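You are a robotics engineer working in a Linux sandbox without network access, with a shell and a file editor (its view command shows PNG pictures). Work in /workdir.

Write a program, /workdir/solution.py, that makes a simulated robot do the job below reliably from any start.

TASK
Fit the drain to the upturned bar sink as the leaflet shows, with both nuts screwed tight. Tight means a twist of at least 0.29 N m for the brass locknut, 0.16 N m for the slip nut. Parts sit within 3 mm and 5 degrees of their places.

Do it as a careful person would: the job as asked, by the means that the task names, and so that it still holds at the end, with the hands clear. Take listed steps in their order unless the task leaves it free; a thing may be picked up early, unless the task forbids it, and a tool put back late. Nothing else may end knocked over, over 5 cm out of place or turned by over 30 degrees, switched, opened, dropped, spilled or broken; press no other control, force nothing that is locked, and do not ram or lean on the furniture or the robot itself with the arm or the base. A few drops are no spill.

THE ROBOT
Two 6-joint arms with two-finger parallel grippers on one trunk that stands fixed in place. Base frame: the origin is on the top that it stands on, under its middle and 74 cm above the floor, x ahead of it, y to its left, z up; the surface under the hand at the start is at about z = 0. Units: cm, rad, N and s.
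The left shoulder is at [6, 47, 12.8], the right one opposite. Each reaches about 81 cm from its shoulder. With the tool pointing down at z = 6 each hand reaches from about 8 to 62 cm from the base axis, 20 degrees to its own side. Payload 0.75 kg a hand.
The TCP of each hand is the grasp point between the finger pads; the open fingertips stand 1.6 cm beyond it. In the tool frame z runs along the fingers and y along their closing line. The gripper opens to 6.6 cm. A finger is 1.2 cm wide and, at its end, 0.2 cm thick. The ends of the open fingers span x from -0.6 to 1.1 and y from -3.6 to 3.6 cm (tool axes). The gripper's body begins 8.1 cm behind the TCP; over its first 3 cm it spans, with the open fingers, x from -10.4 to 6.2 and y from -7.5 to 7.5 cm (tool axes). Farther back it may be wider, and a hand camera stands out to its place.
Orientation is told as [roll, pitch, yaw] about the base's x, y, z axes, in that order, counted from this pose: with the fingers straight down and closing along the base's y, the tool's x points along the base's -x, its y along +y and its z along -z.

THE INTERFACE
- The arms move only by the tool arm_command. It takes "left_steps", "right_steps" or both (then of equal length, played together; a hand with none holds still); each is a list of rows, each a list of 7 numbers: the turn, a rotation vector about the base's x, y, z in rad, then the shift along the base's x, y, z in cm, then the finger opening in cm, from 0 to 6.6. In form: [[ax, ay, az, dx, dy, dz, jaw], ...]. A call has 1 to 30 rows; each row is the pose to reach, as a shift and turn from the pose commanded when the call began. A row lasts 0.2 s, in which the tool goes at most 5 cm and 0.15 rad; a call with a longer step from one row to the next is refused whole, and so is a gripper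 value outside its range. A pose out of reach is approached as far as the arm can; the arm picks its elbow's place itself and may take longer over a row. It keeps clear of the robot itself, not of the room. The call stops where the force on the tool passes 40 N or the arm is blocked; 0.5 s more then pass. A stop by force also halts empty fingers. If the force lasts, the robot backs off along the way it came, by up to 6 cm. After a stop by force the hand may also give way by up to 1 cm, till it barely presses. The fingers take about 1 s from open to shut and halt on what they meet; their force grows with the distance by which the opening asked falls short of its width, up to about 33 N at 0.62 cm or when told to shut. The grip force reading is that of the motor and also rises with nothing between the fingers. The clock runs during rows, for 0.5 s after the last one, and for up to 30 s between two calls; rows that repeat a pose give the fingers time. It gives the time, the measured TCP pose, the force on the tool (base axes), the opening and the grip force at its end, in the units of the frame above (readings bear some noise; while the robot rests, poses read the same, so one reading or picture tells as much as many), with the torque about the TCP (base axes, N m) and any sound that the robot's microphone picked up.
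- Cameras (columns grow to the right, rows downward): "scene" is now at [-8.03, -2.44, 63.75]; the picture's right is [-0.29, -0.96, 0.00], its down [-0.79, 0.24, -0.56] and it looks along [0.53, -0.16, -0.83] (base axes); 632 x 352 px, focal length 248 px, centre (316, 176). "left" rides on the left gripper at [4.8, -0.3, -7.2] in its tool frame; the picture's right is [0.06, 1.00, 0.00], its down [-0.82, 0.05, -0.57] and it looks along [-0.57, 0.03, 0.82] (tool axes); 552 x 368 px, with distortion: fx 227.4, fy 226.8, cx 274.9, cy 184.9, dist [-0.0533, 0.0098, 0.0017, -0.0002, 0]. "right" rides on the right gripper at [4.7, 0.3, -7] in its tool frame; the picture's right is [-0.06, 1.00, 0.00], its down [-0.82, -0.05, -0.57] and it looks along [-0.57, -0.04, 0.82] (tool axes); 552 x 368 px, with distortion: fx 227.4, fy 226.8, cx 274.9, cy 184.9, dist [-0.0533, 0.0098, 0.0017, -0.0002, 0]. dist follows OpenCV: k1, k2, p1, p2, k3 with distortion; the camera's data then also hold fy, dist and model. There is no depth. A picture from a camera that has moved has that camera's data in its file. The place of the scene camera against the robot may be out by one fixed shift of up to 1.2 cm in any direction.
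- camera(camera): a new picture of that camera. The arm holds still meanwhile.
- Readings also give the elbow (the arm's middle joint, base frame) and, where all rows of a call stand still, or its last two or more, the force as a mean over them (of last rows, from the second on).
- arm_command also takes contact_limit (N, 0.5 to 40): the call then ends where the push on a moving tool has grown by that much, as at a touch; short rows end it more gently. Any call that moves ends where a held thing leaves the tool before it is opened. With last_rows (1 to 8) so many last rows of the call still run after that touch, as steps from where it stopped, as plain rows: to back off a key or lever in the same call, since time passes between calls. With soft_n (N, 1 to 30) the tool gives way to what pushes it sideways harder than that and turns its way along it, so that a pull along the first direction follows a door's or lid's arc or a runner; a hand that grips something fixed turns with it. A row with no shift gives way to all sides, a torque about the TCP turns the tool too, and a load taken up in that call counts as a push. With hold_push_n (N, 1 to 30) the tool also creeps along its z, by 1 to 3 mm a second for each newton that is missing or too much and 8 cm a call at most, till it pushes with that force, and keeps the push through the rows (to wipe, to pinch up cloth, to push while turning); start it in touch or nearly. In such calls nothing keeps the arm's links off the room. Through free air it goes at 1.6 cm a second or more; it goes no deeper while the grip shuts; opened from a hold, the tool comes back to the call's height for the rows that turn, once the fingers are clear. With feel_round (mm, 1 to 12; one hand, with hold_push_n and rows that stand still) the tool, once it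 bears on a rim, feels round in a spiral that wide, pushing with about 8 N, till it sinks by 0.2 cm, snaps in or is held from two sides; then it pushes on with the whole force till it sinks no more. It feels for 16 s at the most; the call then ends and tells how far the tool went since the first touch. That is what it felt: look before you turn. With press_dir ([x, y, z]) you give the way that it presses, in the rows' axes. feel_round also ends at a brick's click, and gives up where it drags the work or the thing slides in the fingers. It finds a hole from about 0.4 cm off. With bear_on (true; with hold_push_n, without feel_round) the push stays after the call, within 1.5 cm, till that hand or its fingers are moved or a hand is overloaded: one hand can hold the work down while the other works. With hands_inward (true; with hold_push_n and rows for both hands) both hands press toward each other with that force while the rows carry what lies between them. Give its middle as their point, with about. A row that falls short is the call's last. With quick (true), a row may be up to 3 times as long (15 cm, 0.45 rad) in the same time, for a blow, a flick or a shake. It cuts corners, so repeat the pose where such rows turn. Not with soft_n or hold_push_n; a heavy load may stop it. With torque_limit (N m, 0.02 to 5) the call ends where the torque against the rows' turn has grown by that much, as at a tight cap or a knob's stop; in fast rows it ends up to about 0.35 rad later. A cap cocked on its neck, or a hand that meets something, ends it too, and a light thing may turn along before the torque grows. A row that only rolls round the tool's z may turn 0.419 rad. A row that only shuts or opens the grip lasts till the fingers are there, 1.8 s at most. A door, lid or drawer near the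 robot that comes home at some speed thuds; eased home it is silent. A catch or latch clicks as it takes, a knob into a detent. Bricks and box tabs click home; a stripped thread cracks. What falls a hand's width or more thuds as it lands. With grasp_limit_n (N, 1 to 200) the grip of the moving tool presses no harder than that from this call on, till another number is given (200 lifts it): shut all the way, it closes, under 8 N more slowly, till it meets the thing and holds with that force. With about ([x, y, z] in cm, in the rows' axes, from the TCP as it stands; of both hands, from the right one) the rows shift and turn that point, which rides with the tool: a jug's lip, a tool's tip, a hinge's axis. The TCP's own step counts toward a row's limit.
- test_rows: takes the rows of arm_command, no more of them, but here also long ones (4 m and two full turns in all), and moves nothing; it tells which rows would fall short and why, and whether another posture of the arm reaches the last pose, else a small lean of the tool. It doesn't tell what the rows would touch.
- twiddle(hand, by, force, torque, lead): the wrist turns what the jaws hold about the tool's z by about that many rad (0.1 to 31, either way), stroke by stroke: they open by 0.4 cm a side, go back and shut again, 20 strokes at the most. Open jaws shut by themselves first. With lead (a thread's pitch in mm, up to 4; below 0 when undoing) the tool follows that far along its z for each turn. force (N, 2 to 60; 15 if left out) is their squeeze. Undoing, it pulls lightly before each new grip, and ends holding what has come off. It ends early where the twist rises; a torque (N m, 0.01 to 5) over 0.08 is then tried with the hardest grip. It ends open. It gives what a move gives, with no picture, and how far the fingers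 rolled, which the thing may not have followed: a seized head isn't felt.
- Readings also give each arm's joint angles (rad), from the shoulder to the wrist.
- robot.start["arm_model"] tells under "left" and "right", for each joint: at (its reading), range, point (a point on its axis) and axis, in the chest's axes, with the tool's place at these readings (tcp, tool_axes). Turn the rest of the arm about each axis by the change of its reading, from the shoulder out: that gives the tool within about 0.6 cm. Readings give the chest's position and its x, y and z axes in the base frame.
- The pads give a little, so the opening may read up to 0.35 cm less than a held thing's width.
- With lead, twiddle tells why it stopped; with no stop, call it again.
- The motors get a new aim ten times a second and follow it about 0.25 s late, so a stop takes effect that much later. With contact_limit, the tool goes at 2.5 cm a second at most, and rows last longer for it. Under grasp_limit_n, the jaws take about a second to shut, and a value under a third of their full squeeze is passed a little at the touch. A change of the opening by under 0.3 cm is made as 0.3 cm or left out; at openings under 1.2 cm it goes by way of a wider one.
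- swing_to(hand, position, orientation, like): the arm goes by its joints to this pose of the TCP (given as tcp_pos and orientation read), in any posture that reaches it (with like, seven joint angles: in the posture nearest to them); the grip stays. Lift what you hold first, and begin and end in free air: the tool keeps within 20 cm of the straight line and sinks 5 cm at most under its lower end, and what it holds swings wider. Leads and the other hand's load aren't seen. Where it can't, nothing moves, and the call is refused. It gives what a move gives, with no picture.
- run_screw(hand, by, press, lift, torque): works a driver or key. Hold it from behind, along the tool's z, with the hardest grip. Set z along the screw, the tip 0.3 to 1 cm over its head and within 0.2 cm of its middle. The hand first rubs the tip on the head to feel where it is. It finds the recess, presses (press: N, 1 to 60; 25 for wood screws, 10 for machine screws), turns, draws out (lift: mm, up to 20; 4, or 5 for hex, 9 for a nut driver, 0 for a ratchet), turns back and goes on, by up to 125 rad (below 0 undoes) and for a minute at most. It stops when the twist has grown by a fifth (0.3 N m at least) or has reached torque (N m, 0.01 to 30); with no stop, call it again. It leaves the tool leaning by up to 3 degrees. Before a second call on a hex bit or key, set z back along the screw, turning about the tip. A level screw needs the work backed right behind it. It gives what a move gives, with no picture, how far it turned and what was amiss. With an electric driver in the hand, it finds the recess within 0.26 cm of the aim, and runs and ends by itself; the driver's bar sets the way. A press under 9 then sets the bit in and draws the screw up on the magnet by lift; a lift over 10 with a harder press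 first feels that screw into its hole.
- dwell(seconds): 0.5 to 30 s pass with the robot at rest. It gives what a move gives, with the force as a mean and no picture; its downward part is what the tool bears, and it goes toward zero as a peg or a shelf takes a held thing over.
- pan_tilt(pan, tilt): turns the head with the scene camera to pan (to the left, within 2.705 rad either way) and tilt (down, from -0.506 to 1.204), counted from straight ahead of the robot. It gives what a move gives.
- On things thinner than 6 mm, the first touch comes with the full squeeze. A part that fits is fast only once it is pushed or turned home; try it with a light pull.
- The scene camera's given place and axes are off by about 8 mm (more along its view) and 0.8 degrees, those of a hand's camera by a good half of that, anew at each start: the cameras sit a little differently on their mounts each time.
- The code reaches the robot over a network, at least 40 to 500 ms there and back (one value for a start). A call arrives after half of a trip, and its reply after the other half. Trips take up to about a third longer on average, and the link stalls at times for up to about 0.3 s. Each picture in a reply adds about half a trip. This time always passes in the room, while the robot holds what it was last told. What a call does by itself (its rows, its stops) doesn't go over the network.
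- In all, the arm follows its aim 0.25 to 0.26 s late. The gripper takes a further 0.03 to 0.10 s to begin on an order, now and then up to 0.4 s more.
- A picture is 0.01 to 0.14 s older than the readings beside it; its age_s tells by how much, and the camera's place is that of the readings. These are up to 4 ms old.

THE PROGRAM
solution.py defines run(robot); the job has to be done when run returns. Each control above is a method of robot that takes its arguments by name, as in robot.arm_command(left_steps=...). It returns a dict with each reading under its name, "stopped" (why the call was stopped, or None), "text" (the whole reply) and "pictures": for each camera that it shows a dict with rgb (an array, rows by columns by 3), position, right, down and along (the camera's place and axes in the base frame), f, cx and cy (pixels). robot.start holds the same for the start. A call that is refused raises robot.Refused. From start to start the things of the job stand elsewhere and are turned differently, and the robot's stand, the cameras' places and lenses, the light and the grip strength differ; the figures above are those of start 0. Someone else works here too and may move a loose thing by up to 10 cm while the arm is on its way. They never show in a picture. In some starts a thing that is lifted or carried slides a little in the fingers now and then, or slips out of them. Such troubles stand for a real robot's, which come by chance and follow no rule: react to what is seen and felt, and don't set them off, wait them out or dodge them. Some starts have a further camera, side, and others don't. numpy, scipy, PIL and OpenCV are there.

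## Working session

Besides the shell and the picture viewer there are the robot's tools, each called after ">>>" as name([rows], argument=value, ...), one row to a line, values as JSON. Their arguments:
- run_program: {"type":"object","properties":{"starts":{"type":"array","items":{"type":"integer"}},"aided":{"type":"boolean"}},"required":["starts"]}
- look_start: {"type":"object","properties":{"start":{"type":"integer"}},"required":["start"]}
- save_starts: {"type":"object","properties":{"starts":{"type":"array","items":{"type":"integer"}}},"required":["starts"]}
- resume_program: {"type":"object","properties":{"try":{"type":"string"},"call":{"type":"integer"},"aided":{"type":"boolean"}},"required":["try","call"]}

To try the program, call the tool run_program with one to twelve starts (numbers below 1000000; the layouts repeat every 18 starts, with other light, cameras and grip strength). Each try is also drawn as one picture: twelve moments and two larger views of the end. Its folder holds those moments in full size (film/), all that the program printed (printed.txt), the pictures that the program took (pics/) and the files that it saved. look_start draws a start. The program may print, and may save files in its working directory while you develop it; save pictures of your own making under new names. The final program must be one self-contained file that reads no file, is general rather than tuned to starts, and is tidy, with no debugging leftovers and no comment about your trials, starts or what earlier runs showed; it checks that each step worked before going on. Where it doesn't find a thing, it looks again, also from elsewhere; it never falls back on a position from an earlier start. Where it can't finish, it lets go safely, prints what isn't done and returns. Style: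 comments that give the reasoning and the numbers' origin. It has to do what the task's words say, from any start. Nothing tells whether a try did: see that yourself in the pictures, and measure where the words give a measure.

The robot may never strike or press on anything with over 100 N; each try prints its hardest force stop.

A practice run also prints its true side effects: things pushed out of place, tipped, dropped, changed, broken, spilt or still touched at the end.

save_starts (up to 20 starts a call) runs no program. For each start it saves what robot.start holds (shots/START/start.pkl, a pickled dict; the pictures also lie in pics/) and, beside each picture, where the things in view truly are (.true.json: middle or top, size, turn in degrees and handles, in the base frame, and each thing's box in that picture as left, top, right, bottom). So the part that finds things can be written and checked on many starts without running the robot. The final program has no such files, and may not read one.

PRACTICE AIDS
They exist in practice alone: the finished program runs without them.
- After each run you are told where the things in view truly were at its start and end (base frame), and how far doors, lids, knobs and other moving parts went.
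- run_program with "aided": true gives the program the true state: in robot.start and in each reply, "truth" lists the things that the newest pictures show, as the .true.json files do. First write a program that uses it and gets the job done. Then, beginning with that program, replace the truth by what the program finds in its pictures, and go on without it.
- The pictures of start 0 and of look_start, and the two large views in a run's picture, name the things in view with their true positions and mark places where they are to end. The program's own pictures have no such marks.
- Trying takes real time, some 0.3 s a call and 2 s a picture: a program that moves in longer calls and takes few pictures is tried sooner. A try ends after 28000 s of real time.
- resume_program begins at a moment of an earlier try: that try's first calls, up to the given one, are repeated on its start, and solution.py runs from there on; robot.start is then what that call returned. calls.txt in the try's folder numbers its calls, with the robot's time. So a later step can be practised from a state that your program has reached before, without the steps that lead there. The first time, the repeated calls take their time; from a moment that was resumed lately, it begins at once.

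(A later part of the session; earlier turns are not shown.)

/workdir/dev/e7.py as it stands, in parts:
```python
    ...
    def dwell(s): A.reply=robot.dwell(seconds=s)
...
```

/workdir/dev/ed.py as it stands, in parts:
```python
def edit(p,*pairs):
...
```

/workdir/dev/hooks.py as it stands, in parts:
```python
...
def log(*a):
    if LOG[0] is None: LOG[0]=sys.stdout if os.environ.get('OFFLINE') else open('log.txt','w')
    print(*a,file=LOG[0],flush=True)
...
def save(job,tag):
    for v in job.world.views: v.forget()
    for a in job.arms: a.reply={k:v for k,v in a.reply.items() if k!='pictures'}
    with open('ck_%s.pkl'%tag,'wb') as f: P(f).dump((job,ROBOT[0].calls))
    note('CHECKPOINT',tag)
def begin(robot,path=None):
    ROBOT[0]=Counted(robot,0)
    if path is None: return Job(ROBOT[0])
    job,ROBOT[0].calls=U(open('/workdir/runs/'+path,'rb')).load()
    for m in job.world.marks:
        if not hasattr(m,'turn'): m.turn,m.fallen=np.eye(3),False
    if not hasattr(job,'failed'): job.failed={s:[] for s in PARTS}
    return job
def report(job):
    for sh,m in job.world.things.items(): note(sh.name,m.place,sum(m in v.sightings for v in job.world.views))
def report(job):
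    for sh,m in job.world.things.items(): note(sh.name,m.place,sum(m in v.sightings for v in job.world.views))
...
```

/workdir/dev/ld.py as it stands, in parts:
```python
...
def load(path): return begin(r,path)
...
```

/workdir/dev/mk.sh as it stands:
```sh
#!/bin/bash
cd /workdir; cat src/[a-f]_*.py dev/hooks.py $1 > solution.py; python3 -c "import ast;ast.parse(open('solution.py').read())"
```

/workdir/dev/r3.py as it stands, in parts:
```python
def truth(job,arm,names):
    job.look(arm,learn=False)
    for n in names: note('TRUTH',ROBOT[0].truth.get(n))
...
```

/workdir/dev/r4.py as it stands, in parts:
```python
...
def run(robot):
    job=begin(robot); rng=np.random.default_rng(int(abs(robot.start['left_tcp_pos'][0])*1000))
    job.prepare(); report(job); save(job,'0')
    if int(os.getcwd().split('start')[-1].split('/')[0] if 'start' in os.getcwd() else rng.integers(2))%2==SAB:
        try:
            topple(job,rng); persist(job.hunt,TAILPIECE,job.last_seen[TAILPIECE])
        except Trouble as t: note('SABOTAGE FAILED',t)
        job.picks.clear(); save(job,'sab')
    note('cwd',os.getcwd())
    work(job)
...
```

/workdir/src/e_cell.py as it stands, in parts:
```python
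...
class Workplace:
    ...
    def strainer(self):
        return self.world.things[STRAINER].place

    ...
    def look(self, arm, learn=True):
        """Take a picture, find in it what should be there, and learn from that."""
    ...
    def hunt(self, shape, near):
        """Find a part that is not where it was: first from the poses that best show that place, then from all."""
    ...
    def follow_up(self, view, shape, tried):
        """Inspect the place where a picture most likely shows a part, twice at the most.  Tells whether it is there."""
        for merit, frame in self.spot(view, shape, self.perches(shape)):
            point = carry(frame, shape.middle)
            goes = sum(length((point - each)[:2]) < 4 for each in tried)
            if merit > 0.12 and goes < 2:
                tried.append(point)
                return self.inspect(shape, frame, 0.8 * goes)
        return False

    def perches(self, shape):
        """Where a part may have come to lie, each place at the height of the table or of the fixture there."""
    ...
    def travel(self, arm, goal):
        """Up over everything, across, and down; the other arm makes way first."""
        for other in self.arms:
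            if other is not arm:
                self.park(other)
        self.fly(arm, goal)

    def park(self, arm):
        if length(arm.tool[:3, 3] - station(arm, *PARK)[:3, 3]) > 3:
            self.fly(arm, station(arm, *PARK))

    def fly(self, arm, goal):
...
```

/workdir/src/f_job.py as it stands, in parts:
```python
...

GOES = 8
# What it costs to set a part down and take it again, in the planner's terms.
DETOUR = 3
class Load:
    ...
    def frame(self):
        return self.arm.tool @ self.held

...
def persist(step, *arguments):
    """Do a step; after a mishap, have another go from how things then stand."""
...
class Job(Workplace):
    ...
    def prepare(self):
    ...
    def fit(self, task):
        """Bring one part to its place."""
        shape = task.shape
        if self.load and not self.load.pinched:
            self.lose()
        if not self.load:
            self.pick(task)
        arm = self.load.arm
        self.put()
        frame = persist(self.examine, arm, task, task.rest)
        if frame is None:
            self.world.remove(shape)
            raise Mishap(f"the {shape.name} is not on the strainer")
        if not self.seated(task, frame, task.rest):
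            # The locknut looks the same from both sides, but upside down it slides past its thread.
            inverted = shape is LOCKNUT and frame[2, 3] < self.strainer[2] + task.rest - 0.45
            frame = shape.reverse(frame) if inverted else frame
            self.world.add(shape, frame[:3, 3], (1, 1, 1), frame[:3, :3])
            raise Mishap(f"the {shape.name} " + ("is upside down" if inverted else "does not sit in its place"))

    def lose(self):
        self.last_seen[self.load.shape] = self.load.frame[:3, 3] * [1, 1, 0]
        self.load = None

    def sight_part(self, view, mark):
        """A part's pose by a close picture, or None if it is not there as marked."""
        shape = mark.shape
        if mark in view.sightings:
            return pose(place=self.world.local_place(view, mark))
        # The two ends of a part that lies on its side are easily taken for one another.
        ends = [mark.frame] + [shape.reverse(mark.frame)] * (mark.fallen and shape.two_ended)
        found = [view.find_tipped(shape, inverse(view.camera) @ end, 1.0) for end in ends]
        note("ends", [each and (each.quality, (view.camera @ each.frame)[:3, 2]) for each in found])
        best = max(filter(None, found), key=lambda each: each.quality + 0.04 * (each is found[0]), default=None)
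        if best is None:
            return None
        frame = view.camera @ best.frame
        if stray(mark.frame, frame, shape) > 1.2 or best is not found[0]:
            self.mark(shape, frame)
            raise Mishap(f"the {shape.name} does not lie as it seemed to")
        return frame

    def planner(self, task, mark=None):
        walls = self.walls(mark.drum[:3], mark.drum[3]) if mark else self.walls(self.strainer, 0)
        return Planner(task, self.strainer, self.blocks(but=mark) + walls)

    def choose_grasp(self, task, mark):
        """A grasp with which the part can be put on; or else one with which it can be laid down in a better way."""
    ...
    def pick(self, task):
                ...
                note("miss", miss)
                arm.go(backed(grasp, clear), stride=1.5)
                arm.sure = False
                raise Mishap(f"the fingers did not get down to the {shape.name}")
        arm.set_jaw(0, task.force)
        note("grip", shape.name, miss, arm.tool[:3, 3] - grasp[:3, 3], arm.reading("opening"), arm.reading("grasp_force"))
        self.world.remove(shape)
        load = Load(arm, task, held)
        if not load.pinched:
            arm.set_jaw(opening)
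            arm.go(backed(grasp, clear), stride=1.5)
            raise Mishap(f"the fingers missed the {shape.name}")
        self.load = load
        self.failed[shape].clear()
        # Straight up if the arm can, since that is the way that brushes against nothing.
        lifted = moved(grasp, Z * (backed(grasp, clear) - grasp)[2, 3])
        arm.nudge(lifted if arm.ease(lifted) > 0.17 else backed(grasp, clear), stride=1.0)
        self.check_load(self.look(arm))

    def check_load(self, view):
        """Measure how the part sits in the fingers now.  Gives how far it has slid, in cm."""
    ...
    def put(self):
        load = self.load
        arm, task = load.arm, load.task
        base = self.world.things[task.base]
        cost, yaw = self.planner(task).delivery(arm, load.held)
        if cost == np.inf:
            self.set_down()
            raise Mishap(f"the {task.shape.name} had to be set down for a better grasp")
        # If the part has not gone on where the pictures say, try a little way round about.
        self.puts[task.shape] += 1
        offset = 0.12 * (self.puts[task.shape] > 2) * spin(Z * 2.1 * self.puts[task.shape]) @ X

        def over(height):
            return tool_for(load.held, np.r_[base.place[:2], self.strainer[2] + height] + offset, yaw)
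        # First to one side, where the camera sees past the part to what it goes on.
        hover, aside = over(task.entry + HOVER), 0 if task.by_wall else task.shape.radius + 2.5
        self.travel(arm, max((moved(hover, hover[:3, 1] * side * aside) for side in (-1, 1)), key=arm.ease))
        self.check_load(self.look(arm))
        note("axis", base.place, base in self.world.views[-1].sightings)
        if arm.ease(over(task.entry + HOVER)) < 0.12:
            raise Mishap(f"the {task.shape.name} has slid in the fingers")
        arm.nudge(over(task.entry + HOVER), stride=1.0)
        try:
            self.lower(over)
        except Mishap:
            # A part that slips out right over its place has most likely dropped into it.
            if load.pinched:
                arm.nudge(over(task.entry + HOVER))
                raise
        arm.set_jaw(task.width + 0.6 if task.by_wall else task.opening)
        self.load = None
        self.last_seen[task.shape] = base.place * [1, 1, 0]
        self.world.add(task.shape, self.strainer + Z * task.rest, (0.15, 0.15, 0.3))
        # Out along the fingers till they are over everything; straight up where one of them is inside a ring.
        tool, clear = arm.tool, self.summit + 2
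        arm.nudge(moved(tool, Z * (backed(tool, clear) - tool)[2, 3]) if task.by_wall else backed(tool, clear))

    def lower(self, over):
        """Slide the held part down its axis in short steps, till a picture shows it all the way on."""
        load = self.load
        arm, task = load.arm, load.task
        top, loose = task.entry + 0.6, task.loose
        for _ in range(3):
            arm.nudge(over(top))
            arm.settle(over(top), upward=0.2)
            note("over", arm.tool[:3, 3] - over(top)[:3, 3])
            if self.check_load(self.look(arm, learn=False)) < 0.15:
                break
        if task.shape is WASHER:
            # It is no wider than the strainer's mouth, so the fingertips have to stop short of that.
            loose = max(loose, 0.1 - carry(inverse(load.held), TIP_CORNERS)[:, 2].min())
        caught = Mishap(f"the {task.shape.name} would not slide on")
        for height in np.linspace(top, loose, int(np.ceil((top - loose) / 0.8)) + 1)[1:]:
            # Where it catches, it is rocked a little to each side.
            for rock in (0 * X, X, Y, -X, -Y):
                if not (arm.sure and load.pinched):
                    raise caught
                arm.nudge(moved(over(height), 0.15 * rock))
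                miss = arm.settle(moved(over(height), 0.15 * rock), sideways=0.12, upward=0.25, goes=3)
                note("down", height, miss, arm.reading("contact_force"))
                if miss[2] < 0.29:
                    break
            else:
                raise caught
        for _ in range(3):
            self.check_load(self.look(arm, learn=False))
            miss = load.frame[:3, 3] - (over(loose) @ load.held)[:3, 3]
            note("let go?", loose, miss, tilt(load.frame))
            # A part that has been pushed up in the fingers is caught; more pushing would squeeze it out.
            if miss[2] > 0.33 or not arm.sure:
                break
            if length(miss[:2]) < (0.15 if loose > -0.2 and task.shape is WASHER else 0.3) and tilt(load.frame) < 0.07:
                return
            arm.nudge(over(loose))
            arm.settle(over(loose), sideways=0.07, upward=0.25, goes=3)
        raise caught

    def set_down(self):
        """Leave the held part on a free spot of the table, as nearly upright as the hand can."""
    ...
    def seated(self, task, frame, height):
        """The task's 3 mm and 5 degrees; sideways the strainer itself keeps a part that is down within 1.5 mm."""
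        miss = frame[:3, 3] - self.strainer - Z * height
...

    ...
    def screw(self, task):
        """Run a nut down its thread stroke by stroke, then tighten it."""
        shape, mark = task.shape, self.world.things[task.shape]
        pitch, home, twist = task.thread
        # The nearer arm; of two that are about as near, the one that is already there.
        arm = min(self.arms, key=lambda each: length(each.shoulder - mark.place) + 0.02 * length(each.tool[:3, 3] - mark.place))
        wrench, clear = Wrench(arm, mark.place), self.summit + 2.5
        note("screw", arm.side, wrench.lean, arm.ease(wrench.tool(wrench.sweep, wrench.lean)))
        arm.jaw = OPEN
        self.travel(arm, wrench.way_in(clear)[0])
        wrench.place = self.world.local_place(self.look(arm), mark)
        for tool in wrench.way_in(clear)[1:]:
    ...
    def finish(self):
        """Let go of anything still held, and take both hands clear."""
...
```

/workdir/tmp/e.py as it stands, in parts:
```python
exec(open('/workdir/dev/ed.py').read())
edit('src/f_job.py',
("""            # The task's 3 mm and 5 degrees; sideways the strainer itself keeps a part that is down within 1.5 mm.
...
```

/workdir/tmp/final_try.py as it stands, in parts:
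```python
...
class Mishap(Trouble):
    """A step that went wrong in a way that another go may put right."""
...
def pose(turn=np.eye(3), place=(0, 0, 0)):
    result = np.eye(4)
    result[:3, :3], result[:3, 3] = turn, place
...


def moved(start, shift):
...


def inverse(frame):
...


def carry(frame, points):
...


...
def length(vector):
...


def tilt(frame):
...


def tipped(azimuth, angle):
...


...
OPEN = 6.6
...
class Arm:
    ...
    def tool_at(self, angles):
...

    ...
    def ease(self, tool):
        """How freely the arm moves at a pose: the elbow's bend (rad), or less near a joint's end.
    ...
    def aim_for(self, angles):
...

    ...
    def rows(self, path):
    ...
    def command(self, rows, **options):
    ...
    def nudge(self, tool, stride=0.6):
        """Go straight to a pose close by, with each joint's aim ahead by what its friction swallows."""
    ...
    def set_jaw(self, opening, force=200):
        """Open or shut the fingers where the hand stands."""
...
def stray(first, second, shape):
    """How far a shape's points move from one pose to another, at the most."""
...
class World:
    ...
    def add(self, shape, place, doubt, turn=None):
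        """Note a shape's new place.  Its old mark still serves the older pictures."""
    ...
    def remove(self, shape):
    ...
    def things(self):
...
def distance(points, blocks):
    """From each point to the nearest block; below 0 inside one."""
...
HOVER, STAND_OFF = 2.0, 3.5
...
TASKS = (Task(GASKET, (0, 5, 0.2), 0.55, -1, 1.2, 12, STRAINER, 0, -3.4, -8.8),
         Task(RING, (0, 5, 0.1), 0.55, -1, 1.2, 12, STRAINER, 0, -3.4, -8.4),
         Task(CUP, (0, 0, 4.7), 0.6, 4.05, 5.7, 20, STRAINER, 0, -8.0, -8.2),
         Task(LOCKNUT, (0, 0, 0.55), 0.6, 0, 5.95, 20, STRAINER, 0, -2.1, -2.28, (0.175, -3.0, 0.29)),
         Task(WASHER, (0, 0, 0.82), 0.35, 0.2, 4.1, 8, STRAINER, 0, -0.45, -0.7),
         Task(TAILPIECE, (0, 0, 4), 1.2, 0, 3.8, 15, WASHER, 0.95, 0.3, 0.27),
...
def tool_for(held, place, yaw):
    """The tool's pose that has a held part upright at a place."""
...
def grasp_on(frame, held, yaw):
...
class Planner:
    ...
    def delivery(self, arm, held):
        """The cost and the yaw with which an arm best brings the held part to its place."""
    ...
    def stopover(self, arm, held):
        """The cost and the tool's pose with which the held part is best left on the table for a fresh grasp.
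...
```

```bash
cd /workdir && python3 - <<'EOF'
exec(open('/workdir/dev/ed.py').read())
edit('src/f_job.py',
("GOES = 8\n","GOES = 15\n"),
("""        if not self.load:
            self.pick(task)
        arm = self.load.arm
""","""        if not self.load:
            if shape not in self.world.things:
                self.hunt(shape, self.last_seen[shape])
            if self.seated(task, self.world.things[shape].frame, task.rest):
                return
            self.pick(task)
        arm = self.load.arm
"""),
("""        if stray(mark.frame, frame, shape) > 1.2 or best is not found[0]:
""","""        # A part that has left its mark may be moving still, so it is looked at anew.
        if stray(mark.frame, frame, shape) > (1.2 if mark.fallen else 0.5) or best is not found[0]:
"""),
("""        shape = task.shape
        if shape not in self.world.things:
            self.hunt(shape, self.last_seen[shape])
        mark = self.world.things[shape]
        arm, held""","""        shape, mark = task.shape, self.world.things[task.shape]
        arm, held"""),
(("        self.travel(arm, max((moved(hover,","        arm.set_jaw(task.width + 0.6"),
"""        try:
            self.travel(arm, max((moved(hover, hover[:3, 1] * side * aside) for side in (-1, 1)), key=arm.ease))
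            self.check_load(self.look(arm))
            note("axis", base.place, base in self.world.views[-1].sightings)
            if arm.ease(over(task.entry + HOVER)) < 0.12:
                raise Mishap(f"the {task.shape.name} has slid in the fingers")
            arm.nudge(over(task.entry + HOVER), stride=1.0)
            if not self.lower(over):
                arm.nudge(over(task.entry + HOVER))
                raise Mishap(f"the {task.shape.name} would not slide on")
        except Mishap:
            # A part that slips out right over its place has most likely dropped into it.
            if load.pinched or length((load.frame[:3, 3] - base.place)[:2]) > 2:
                raise
"""),
('''"""Slide the held part down its axis in short steps, till a picture shows it all the way on."""''',
 '''"""Slide the held part down its axis in short steps.  Tells whether a picture then shows it all the way on."""'''),
("""        caught = Mishap(f"the {task.shape.name} would not slide on")
""",""),
("""                if not (arm.sure and load.pinched):
                    raise caught
""","""                if not load.pinched:
                    raise Mishap(f"the {task.shape.name} slipped out of the fingers")
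                if not arm.sure:
                    return False
"""),
("""            else:
                raise caught
""","""            else:
                return False
"""),
("""and tilt(load.frame) < 0.07:
                return
""","""and tilt(load.frame) < 0.07:
                return True
"""),
("""        raise caught
""","""        return False
"""),
)
edit('src/e_cell.py',
("""        return -slack < hull[:, 2].min() < max(tops, default=0) + slack \\
""","""        return -slack < hull[:, 2].min() < max(tops, default=0) + slack \\
            and distance(hull, self.fixture_blocks).min() > -slack - 1.5 \\
"""))
EOF
cat > dev/r5.py <<'EOF'
def take(job,task):
    def step():
        if job.load and not job.load.pinched: job.lose()
        if not job.load:
            if task.shape not in job.world.things: job.hunt(task.shape,job.last_seen[task.shape])
            job.pick(task)
        if job.planner(task).delivery(job.load.arm,job.load.held)[0]==np.inf:
            job.set_down(); raise Mishap('set down for a better grasp')
    persist(step)
def fling(job,task,rng):
    L=job.load; arm=L.arm; k=int(rng.integers(3,17)); rows=arm.rows; where=[None]
    def bad(path):
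        R=rows(path)
        for r in R[k:]: r[6]=min(task.width+1.6,OPEN)
        where[0]=(arm.tool_at(path[min(k,len(path)-1)])@L.held)[:3,3]
        return R[:k+2]
    cost,yaw=job.planner(task).delivery(arm,L.held)
    hover=tool_for(L.held,job.strainer+Z*(task.entry+HOVER),yaw); aside=0 if task.by_wall else task.shape.radius+2.5
    goal=max((moved(hover,hover[:3,1]*side*aside) for side in (-1,1)),key=arm.ease)
    def cut(path,finer=True):
        arm.command(bad(path[:30])); arm.aim=arm.aim_for(path[min(k+1,len(path)-1,29)]) if arm.sure else arm.aim; return True
    for o in job.arms:
        if o is not arm: job.park(o)
    if not arm.sure: return None
    arm.play=cut
    try: job.fly(arm,goal)
    except Mishap: pass
    finally: del arm.play
    arm.set_jaw(OPEN); job.lose(); job.robot.dwell(seconds=3)
    return k,where[0]
def tru(sh):
    t=[v for k,v in ROBOT[0].truth.items() if sh.name in k]; return t and (t[0]['centre'],t[0]['tilt'])
def run(robot):
    job=begin(robot); rng=np.random.default_rng(int(abs(robot.start['left_tcp_pos'][0])*1000))
    job.prepare(); report(job); save(job,'0'); dead=set(); n=0
    for i in list(rng.permutation(7))+list(rng.permutation([2,3,5,6])):
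        task=TASKS[i]; sh=task.shape
        if sh in dead: continue
        try:
            take(job,task)
            r=fling(job,task,rng)
            if r is None: job.set_down(); continue
            try: persist(job.hunt,sh,job.last_seen[sh])
            finally:
                m=job.world.things.get(sh); n+=1
                note('DROP',sh.name,r[0],'from',r[1].round(0),'true',tru(sh),'seen',m and (carry(m.frame,Z*sh.top/2).round(1),round(np.degrees(tilt(m.frame)))),'sink',job.strainer.round(0)); save(job,'d%d'%n)
            take(job,task); note('RETAKEN',sh.name,tru(sh),np.degrees(tilt(job.load.frame)))
            job.set_down()
        except Exception as t:
            note('FAILED',sh.name,repr(t))
            if not (isinstance(t,Mishap) and 'slipped' in str(t)): dead.add(sh)
            if not isinstance(t,Trouble): log(traceback.format_exc())
            if job.load: job.load.arm.set_jaw(OPEN); job.lose()
    job.finish()
EOF
sed -n '/def put/,/def set_down/p' src/f_job.py; cat > dev/t41.py <<'EOF'
# plans for lying parts
exec(open('/workdir/dev/ld.py').read())
def note(*a): pass
def chain(job,task,frame):
    sh=task.shape; job.mark(sh,frame)
    for hop in range(4):
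        mark=job.world.things[sh]; t=time.time()
        try: arm,held,yaw,op=job.choose_grasp(task,mark)
        except Trouble as e: print('    FAIL',e,'%.0fs'%(time.time()-t)); return
        job.world.remove(sh); c=job.planner(task).delivery(arm,held)[0]
        print('    ',arm.side,'lean %.2f'%np.arctan2(*inverse(held)[::2, 2] * [1, -1]),'tool tilt %.2f'%(np.pi-tilt(grasp_on(mark.frame,held,yaw))),op,'deliver %.2f'%c,'%.0fs'%(time.time()-t),flush=True)
        if c<np.inf: return
        c,tool=job.planner(task).stopover(arm,held); f=tool@held; print('       stop %.2f'%c,f[:3,3].round(1),round(tilt(f),2)); job.mark(sh,f)
if __name__=='__main__':
  rng=np.random.default_rng(int(sys.argv[1]))
  for run,ti,p,ang in eval(sys.argv[2]):
    for az in (rng.uniform(0,6.28,2) if 0.1<ang<3 else [0]):
        job=load(run+'/ck_0.pkl'); task=TASKS[ti]; sh=task.shape
        for t in TASKS[:ti]: job.world.add(t.shape,job.strainer+Z*t.rest,(1,1,1))
        turn=tipped(az,ang); f=pose(turn,np.r_[p[:2],0]-turn@sh.middle*[1,1,0]+Z*((p[2] if len(p)>2 else 0)-(sh.hull@turn[2]).min()))
        print(run,sh.name,p,ang,round(az,2),'sink',job.strainer.round(0),flush=True); chain(job,task,f)
EOF
(timeout 570 python3 dev/t41.py 1 "[('022_start95',5,(65.3,-30.3),1.59),('022_start98',5,(56.9,0.6),1.59),('022_start99',5,(23.6,-27.1),1.59),('022_start103',5,(42.2,-53.5),1.59),('022_start91',5,(38.2,-12.3),np.pi),('022_start92',5,(63.3,-12.7),0),('022_start96',2,(46.5,4.4),2.13),('022_start99',2,(60,-1.7),2.13)]" > tmp/o1.txt 2>&1 &); timeout 570 python3 dev/t41.py 2 "[('022_start103',6,(25.1,49.7),np.pi),('022_start98',6,(38.6,41.9),1.57),('022_start96',3,(14.6,-19.8),1.57),('022_start95',3,(9.9,1.7),0),('022_start92',3,(20,-16,2.1),0),('022_start90',6,(41.5,22.9,0.4),0),('022_start97',4,(23.5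,-23.8),0.8),('022_start96',2,(40,-25),np.pi)]" > tmp/o2.txt 2>&1; sleep 20; cat tmp/o1.txt tmp/o2.txt
```

```text
    def put(self):
        load = self.load
        arm, task = load.arm, load.task
        base = self.world.things[task.base]
        cost, yaw = self.planner(task).delivery(arm, load.held)
        if cost == np.inf:
            self.set_down()
            raise Mishap(f"the {task.shape.name} had to be set down for a better grasp")
        # If the part has not gone on where the pictures say, try a little way round about.
        self.puts[task.shape] += 1
        offset = 0.12 * (self.puts[task.shape] > 2) * spin(Z * 2.1 * self.puts[task.shape]) @ X

        def over(height):
            return tool_for(load.held, np.r_[base.place[:2], self.strainer[2] + height] + offset, yaw)
        # First to one side, where the camera sees past the part to what it goes on.
        hover, aside = over(task.entry + HOVER), 0 if task.by_wall else task.shape.radius + 2.5
        try:
            self.travel(arm, max((moved(hover, hover[:3, 1] * side * aside) for side in (-1, 1)), key=arm.ease))
            self.check_load(self.look(arm))
            note("axis", base.place, base in self.world.views[-1].sightings)
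            if arm.ease(over(task.entry + HOVER)) < 0.12:
                raise Mishap(f"the {task.shape.name} has slid in the fingers")
            arm.nudge(over(task.entry + HOVER), stride=1.0)
            if not self.lower(over):
                arm.nudge(over(task.entry + HOVER))
                raise Mishap(f"the {task.shape.name} would not slide on")
        except Mishap:
            # A part that slips out right over its place has most likely dropped into it.
            if load.pinched or length((load.frame[:3, 3] - base.place)[:2]) > 2:
                raise
        arm.set_jaw(task.width + 0.6 if task.by_wall else task.opening)
        self.load = None
        self.last_seen[task.shape] = base.place * [1, 1, 0]
        self.world.add(task.shape, self.strainer + Z * task.rest, (0.15, 0.15, 0.3))
        # Out along the fingers till they are over everything; straight up where one of them is inside a ring.
        tool, clear = arm.tool, self.summit + 2
        arm.nudge(moved(tool, Z * (backed(tool, clear) - tool)[2, 3]) if task.by_wall else backed(tool, clear))

    def lower(self, over):
        """Slide the held part down its axis in short steps.  Tells whether a picture then shows it all the way on."""
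        load = self.load
        arm, task = load.arm, load.task
        top, loose = task.entry + 0.6, task.loose
        for _ in range(3):
            arm.nudge(over(top))
            arm.settle(over(top), upward=0.2)
            note("over", arm.tool[:3, 3] - over(top)[:3, 3])
            if self.check_load(self.look(arm, learn=False)) < 0.15:
                break
        if task.shape is WASHER:
            # It is no wider than the strainer's mouth, so the fingertips have to stop short of that.
            loose = max(loose, 0.1 - carry(inverse(load.held), TIP_CORNERS)[:, 2].min())
        for height in np.linspace(top, loose, int(np.ceil((top - loose) / 0.8)) + 1)[1:]:
            # Where it catches, it is rocked a little to each side.
            for rock in (0 * X, X, Y, -X, -Y):
                if not load.pinched:
                    raise Mishap(f"the {task.shape.name} slipped out of the fingers")
                if not arm.sure:
                    return False
                arm.nudge(moved(over(height), 0.15 * rock))
                miss = arm.settle(moved(over(height), 0.15 * rock), sideways=0.12, upward=0.25, goes=3)
                note("down", height, miss, arm.reading("contact_force"))
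                if miss[2] < 0.29:
                    break
            else:
                return False
        for _ in range(3):
            self.check_load(self.look(arm, learn=False))
            miss = load.frame[:3, 3] - (over(loose) @ load.held)[:3, 3]
            note("let go?", loose, miss, tilt(load.frame))
            # A part that has been pushed up in the fingers is caught; more pushing would squeeze it out.
            if miss[2] > 0.33 or not arm.sure:
                break
            if length(miss[:2]) < (0.15 if loose > -0.2 and task.shape is WASHER else 0.3) and tilt(load.frame) < 0.07:
                return True
            arm.nudge(over(loose))
            arm.settle(over(loose), sideways=0.07, upward=0.25, goes=3)
        return False

    def set_down(self):
022_start95 tailpiece (65.3, -30.3) 1.59 3.21 sink [27. -5. 20.]
     right lean 1.10 tool tilt 0.52 5.199999999999999 deliver 0.01 0s
022_start95 tailpiece (65.3, -30.3) 1.59 5.97 sink [27. -5. 20.]
     right lean -2.10 tool tilt 0.54 5.199999999999999 deliver inf 1s
       stop 3.81 [ 36.  -30.6   2.1] 1.59
     right lean 1.20 tool tilt 0.39 5.199999999999999 deliver 0.06 0s
022_start98 tailpiece (56.9, 0.6) 1.59 0.91 sink [27.  0. 20.]
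     left lean -1.30 tool tilt 0.59 5.199999999999999 deliver 0.75 1s
022_start98 tailpiece (56.9, 0.6) 1.59 5.96 sink [27.  0. 20.]
     left lean 2.10 tool tilt 0.54 5.199999999999999 deliver inf 1s
       stop 3.79 [32.  34.6  2.1] 1.59
     left lean 1.20 tool tilt 0.43 5.199999999999999 deliver 0.06 0s
022_start99 tailpiece (23.6, -27.1) 1.59 1.96 sink [27. -0. 20.]
     right lean -1.20 tool tilt 0.39 5.199999999999999 deliver 0.35 0s
022_start99 tailpiece (23.6, -27.1) 1.59 2.66 sink [27. -0. 20.]
     right lean 1.20 tool tilt 0.39 5.199999999999999 deliver 0.06 0s
022_start103 tailpiece (42.2, -53.5) 1.59 5.2 sink [22.  5. 20.]
     right lean -1.90 tool tilt 0.35 5.199999999999999 deliver inf 1s
       stop 3.52 [ 33.9 -26.    2.1] 1.59
     right lean 1.20 tool tilt 0.39 5.199999999999999 deliver 0.06 0s
022_start103 tailpiece (42.2, -53.5) 1.59 2.57 sink [22.  5. 20.]
     right lean 1.20 tool tilt 0.43 5.199999999999999 deliver 0.06 0s
022_start91 tailpiece (38.2, -12.3) 3.141592653589793 0 sink [23.  0. 20.]
     right lean 2.60 tool tilt 0.54 5.199999999999999 deliver inf 1s
       stop 4.44 [ 33.9 -30.    2.1] 1.59
     right lean 1.20 tool tilt 0.43 5.199999999999999 deliver 0.06 0s
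022_start92 tailpiece (63.3, -12.7) 0 0 sink [22.  0. 20.]
     right lean -0.60 tool tilt 0.60 5.199999999999999 deliver 0.31 1s
022_start96 pressure cup (46.5, 4.4) 2.13 3.45 sink [28. -0. 20.]
     left lean -2.40 tool tilt 0.38 6.6 deliver inf 2s
       stop 4.36 [12.  22.5  5.2] 2.13
     left lean 2.10 tool tilt 0.15 6.6 deliver inf 1s
       stop 4.26 [14.5 20.   5.2] 2.13
     left lean 1.30 tool tilt 0.83 6.6 deliver 0.46 0s
022_start96 pressure cup (46.5, 4.4) 2.13 0.17 sink [28. -0. 20.]
     left lean 2.40 tool tilt 0.27 6.6 deliver inf 2s
       stop 4.40 [12.  22.5  5.2] 2.13
     left lean 2.10 tool tilt 0.15 6.6 deliver inf 2s
       stop 4.26 [14.5 20.   5.2] 2.13
     left lean 1.30 tool tilt 0.83 6.6 deliver 0.46 0s
022_start99 pressure cup (60, -1.7) 2.13 4.73 sink [27. -0. 20.]
     right lean -1.30 tool tilt 0.89 6.6 deliver 0.89 1s
022_start99 pressure cup (60, -1.7) 2.13 3.38 sink [27. -0. 20.]
     right lean -1.30 tool tilt 0.85 6.6 deliver 0.89 0s
022_start103 slip nut (25.1, 49.7) 3.141592653589793 0 sink [22.  5. 20.]
     left lean 2.60 tool tilt 0.54 6.6 deliver inf 1s
       stop 4.42 [30.4 44.7  2.6] 1.57
     left lean 1.20 tool tilt 0.37 6.6 deliver 0.10 0s
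022_start98 slip nut (38.6, 41.9) 1.57 1.64 sink [27.  0. 20.]
     left lean 1.20 tool tilt 0.41 6.6 deliver 0.06 0s
022_start98 slip nut (38.6, 41.9) 1.57 1.87 sink [27.  0. 20.]
     left lean 1.20 tool tilt 0.37 6.6 deliver 0.06 0s
022_start96 locknut (14.6, -19.8) 1.57 5.11 sink [28. -0. 20.]
     right lean 1.20 tool tilt 0.41 6.6 deliver 0.06 1s
022_start96 locknut (14.6, -19.8) 1.57 0.58 sink [28. -0. 20.]
     right lean -1.70 tool tilt 0.37 6.6 deliver inf 4s
       stop 3.38 [ 32.3 -29.5   3. ] 1.57
     right lean 1.20 tool tilt 0.37 6.6 deliver 0.06 0s
022_start95 locknut (9.9, 1.7) 0 0 sink [27. -5. 20.]
     left lean 0.70 tool tilt 0.70 6.6 deliver 0.00 7s
022_start92 locknut (20, -16, 2.1) 0 0 sink [22.  0. 20.]
     right lean 0.30 tool tilt 0.30 6.6 deliver 0.00 6s
022_start90 slip nut (41.5, 22.9, 0.4) 0 0 sink [32. -5. 20.]
     left lean 0.60 tool tilt 0.60 6.6 deliver 0.06 1s
022_start97 sealing washer (23.5, -23.8) 0.8 3.77 sink [27. 10. 20.]
     right lean 0.80 tool tilt 0.00 5.5 deliver 0.00 0s
022_start97 sealing washer (23.5, -23.8) 0.8 4.58 sink [27. 10. 20.]
     right lean 0.80 tool tilt 0.00 5.5 deliver 0.00 0s
022_start96 pressure cup (40, -25) 3.141592653589793 0 sink [28. -0. 20.]
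     right lean 3.00 tool tilt 0.14 6.6 deliver inf 1s
       stop 5.02 [ 29.8 -28.8   5.2] 2.13
     right lean 2.20 tool tilt 0.07 6.6 deliver inf 1s
       stop 4.26 [ 34.5 -30.    5.2] 2.13
     right lean -1.30 tool tilt 0.85 6.6 deliver 0.89 0s
```

```bash
cd /workdir && dev/mk.sh dev/r5.py
```

```text
(no output)
```

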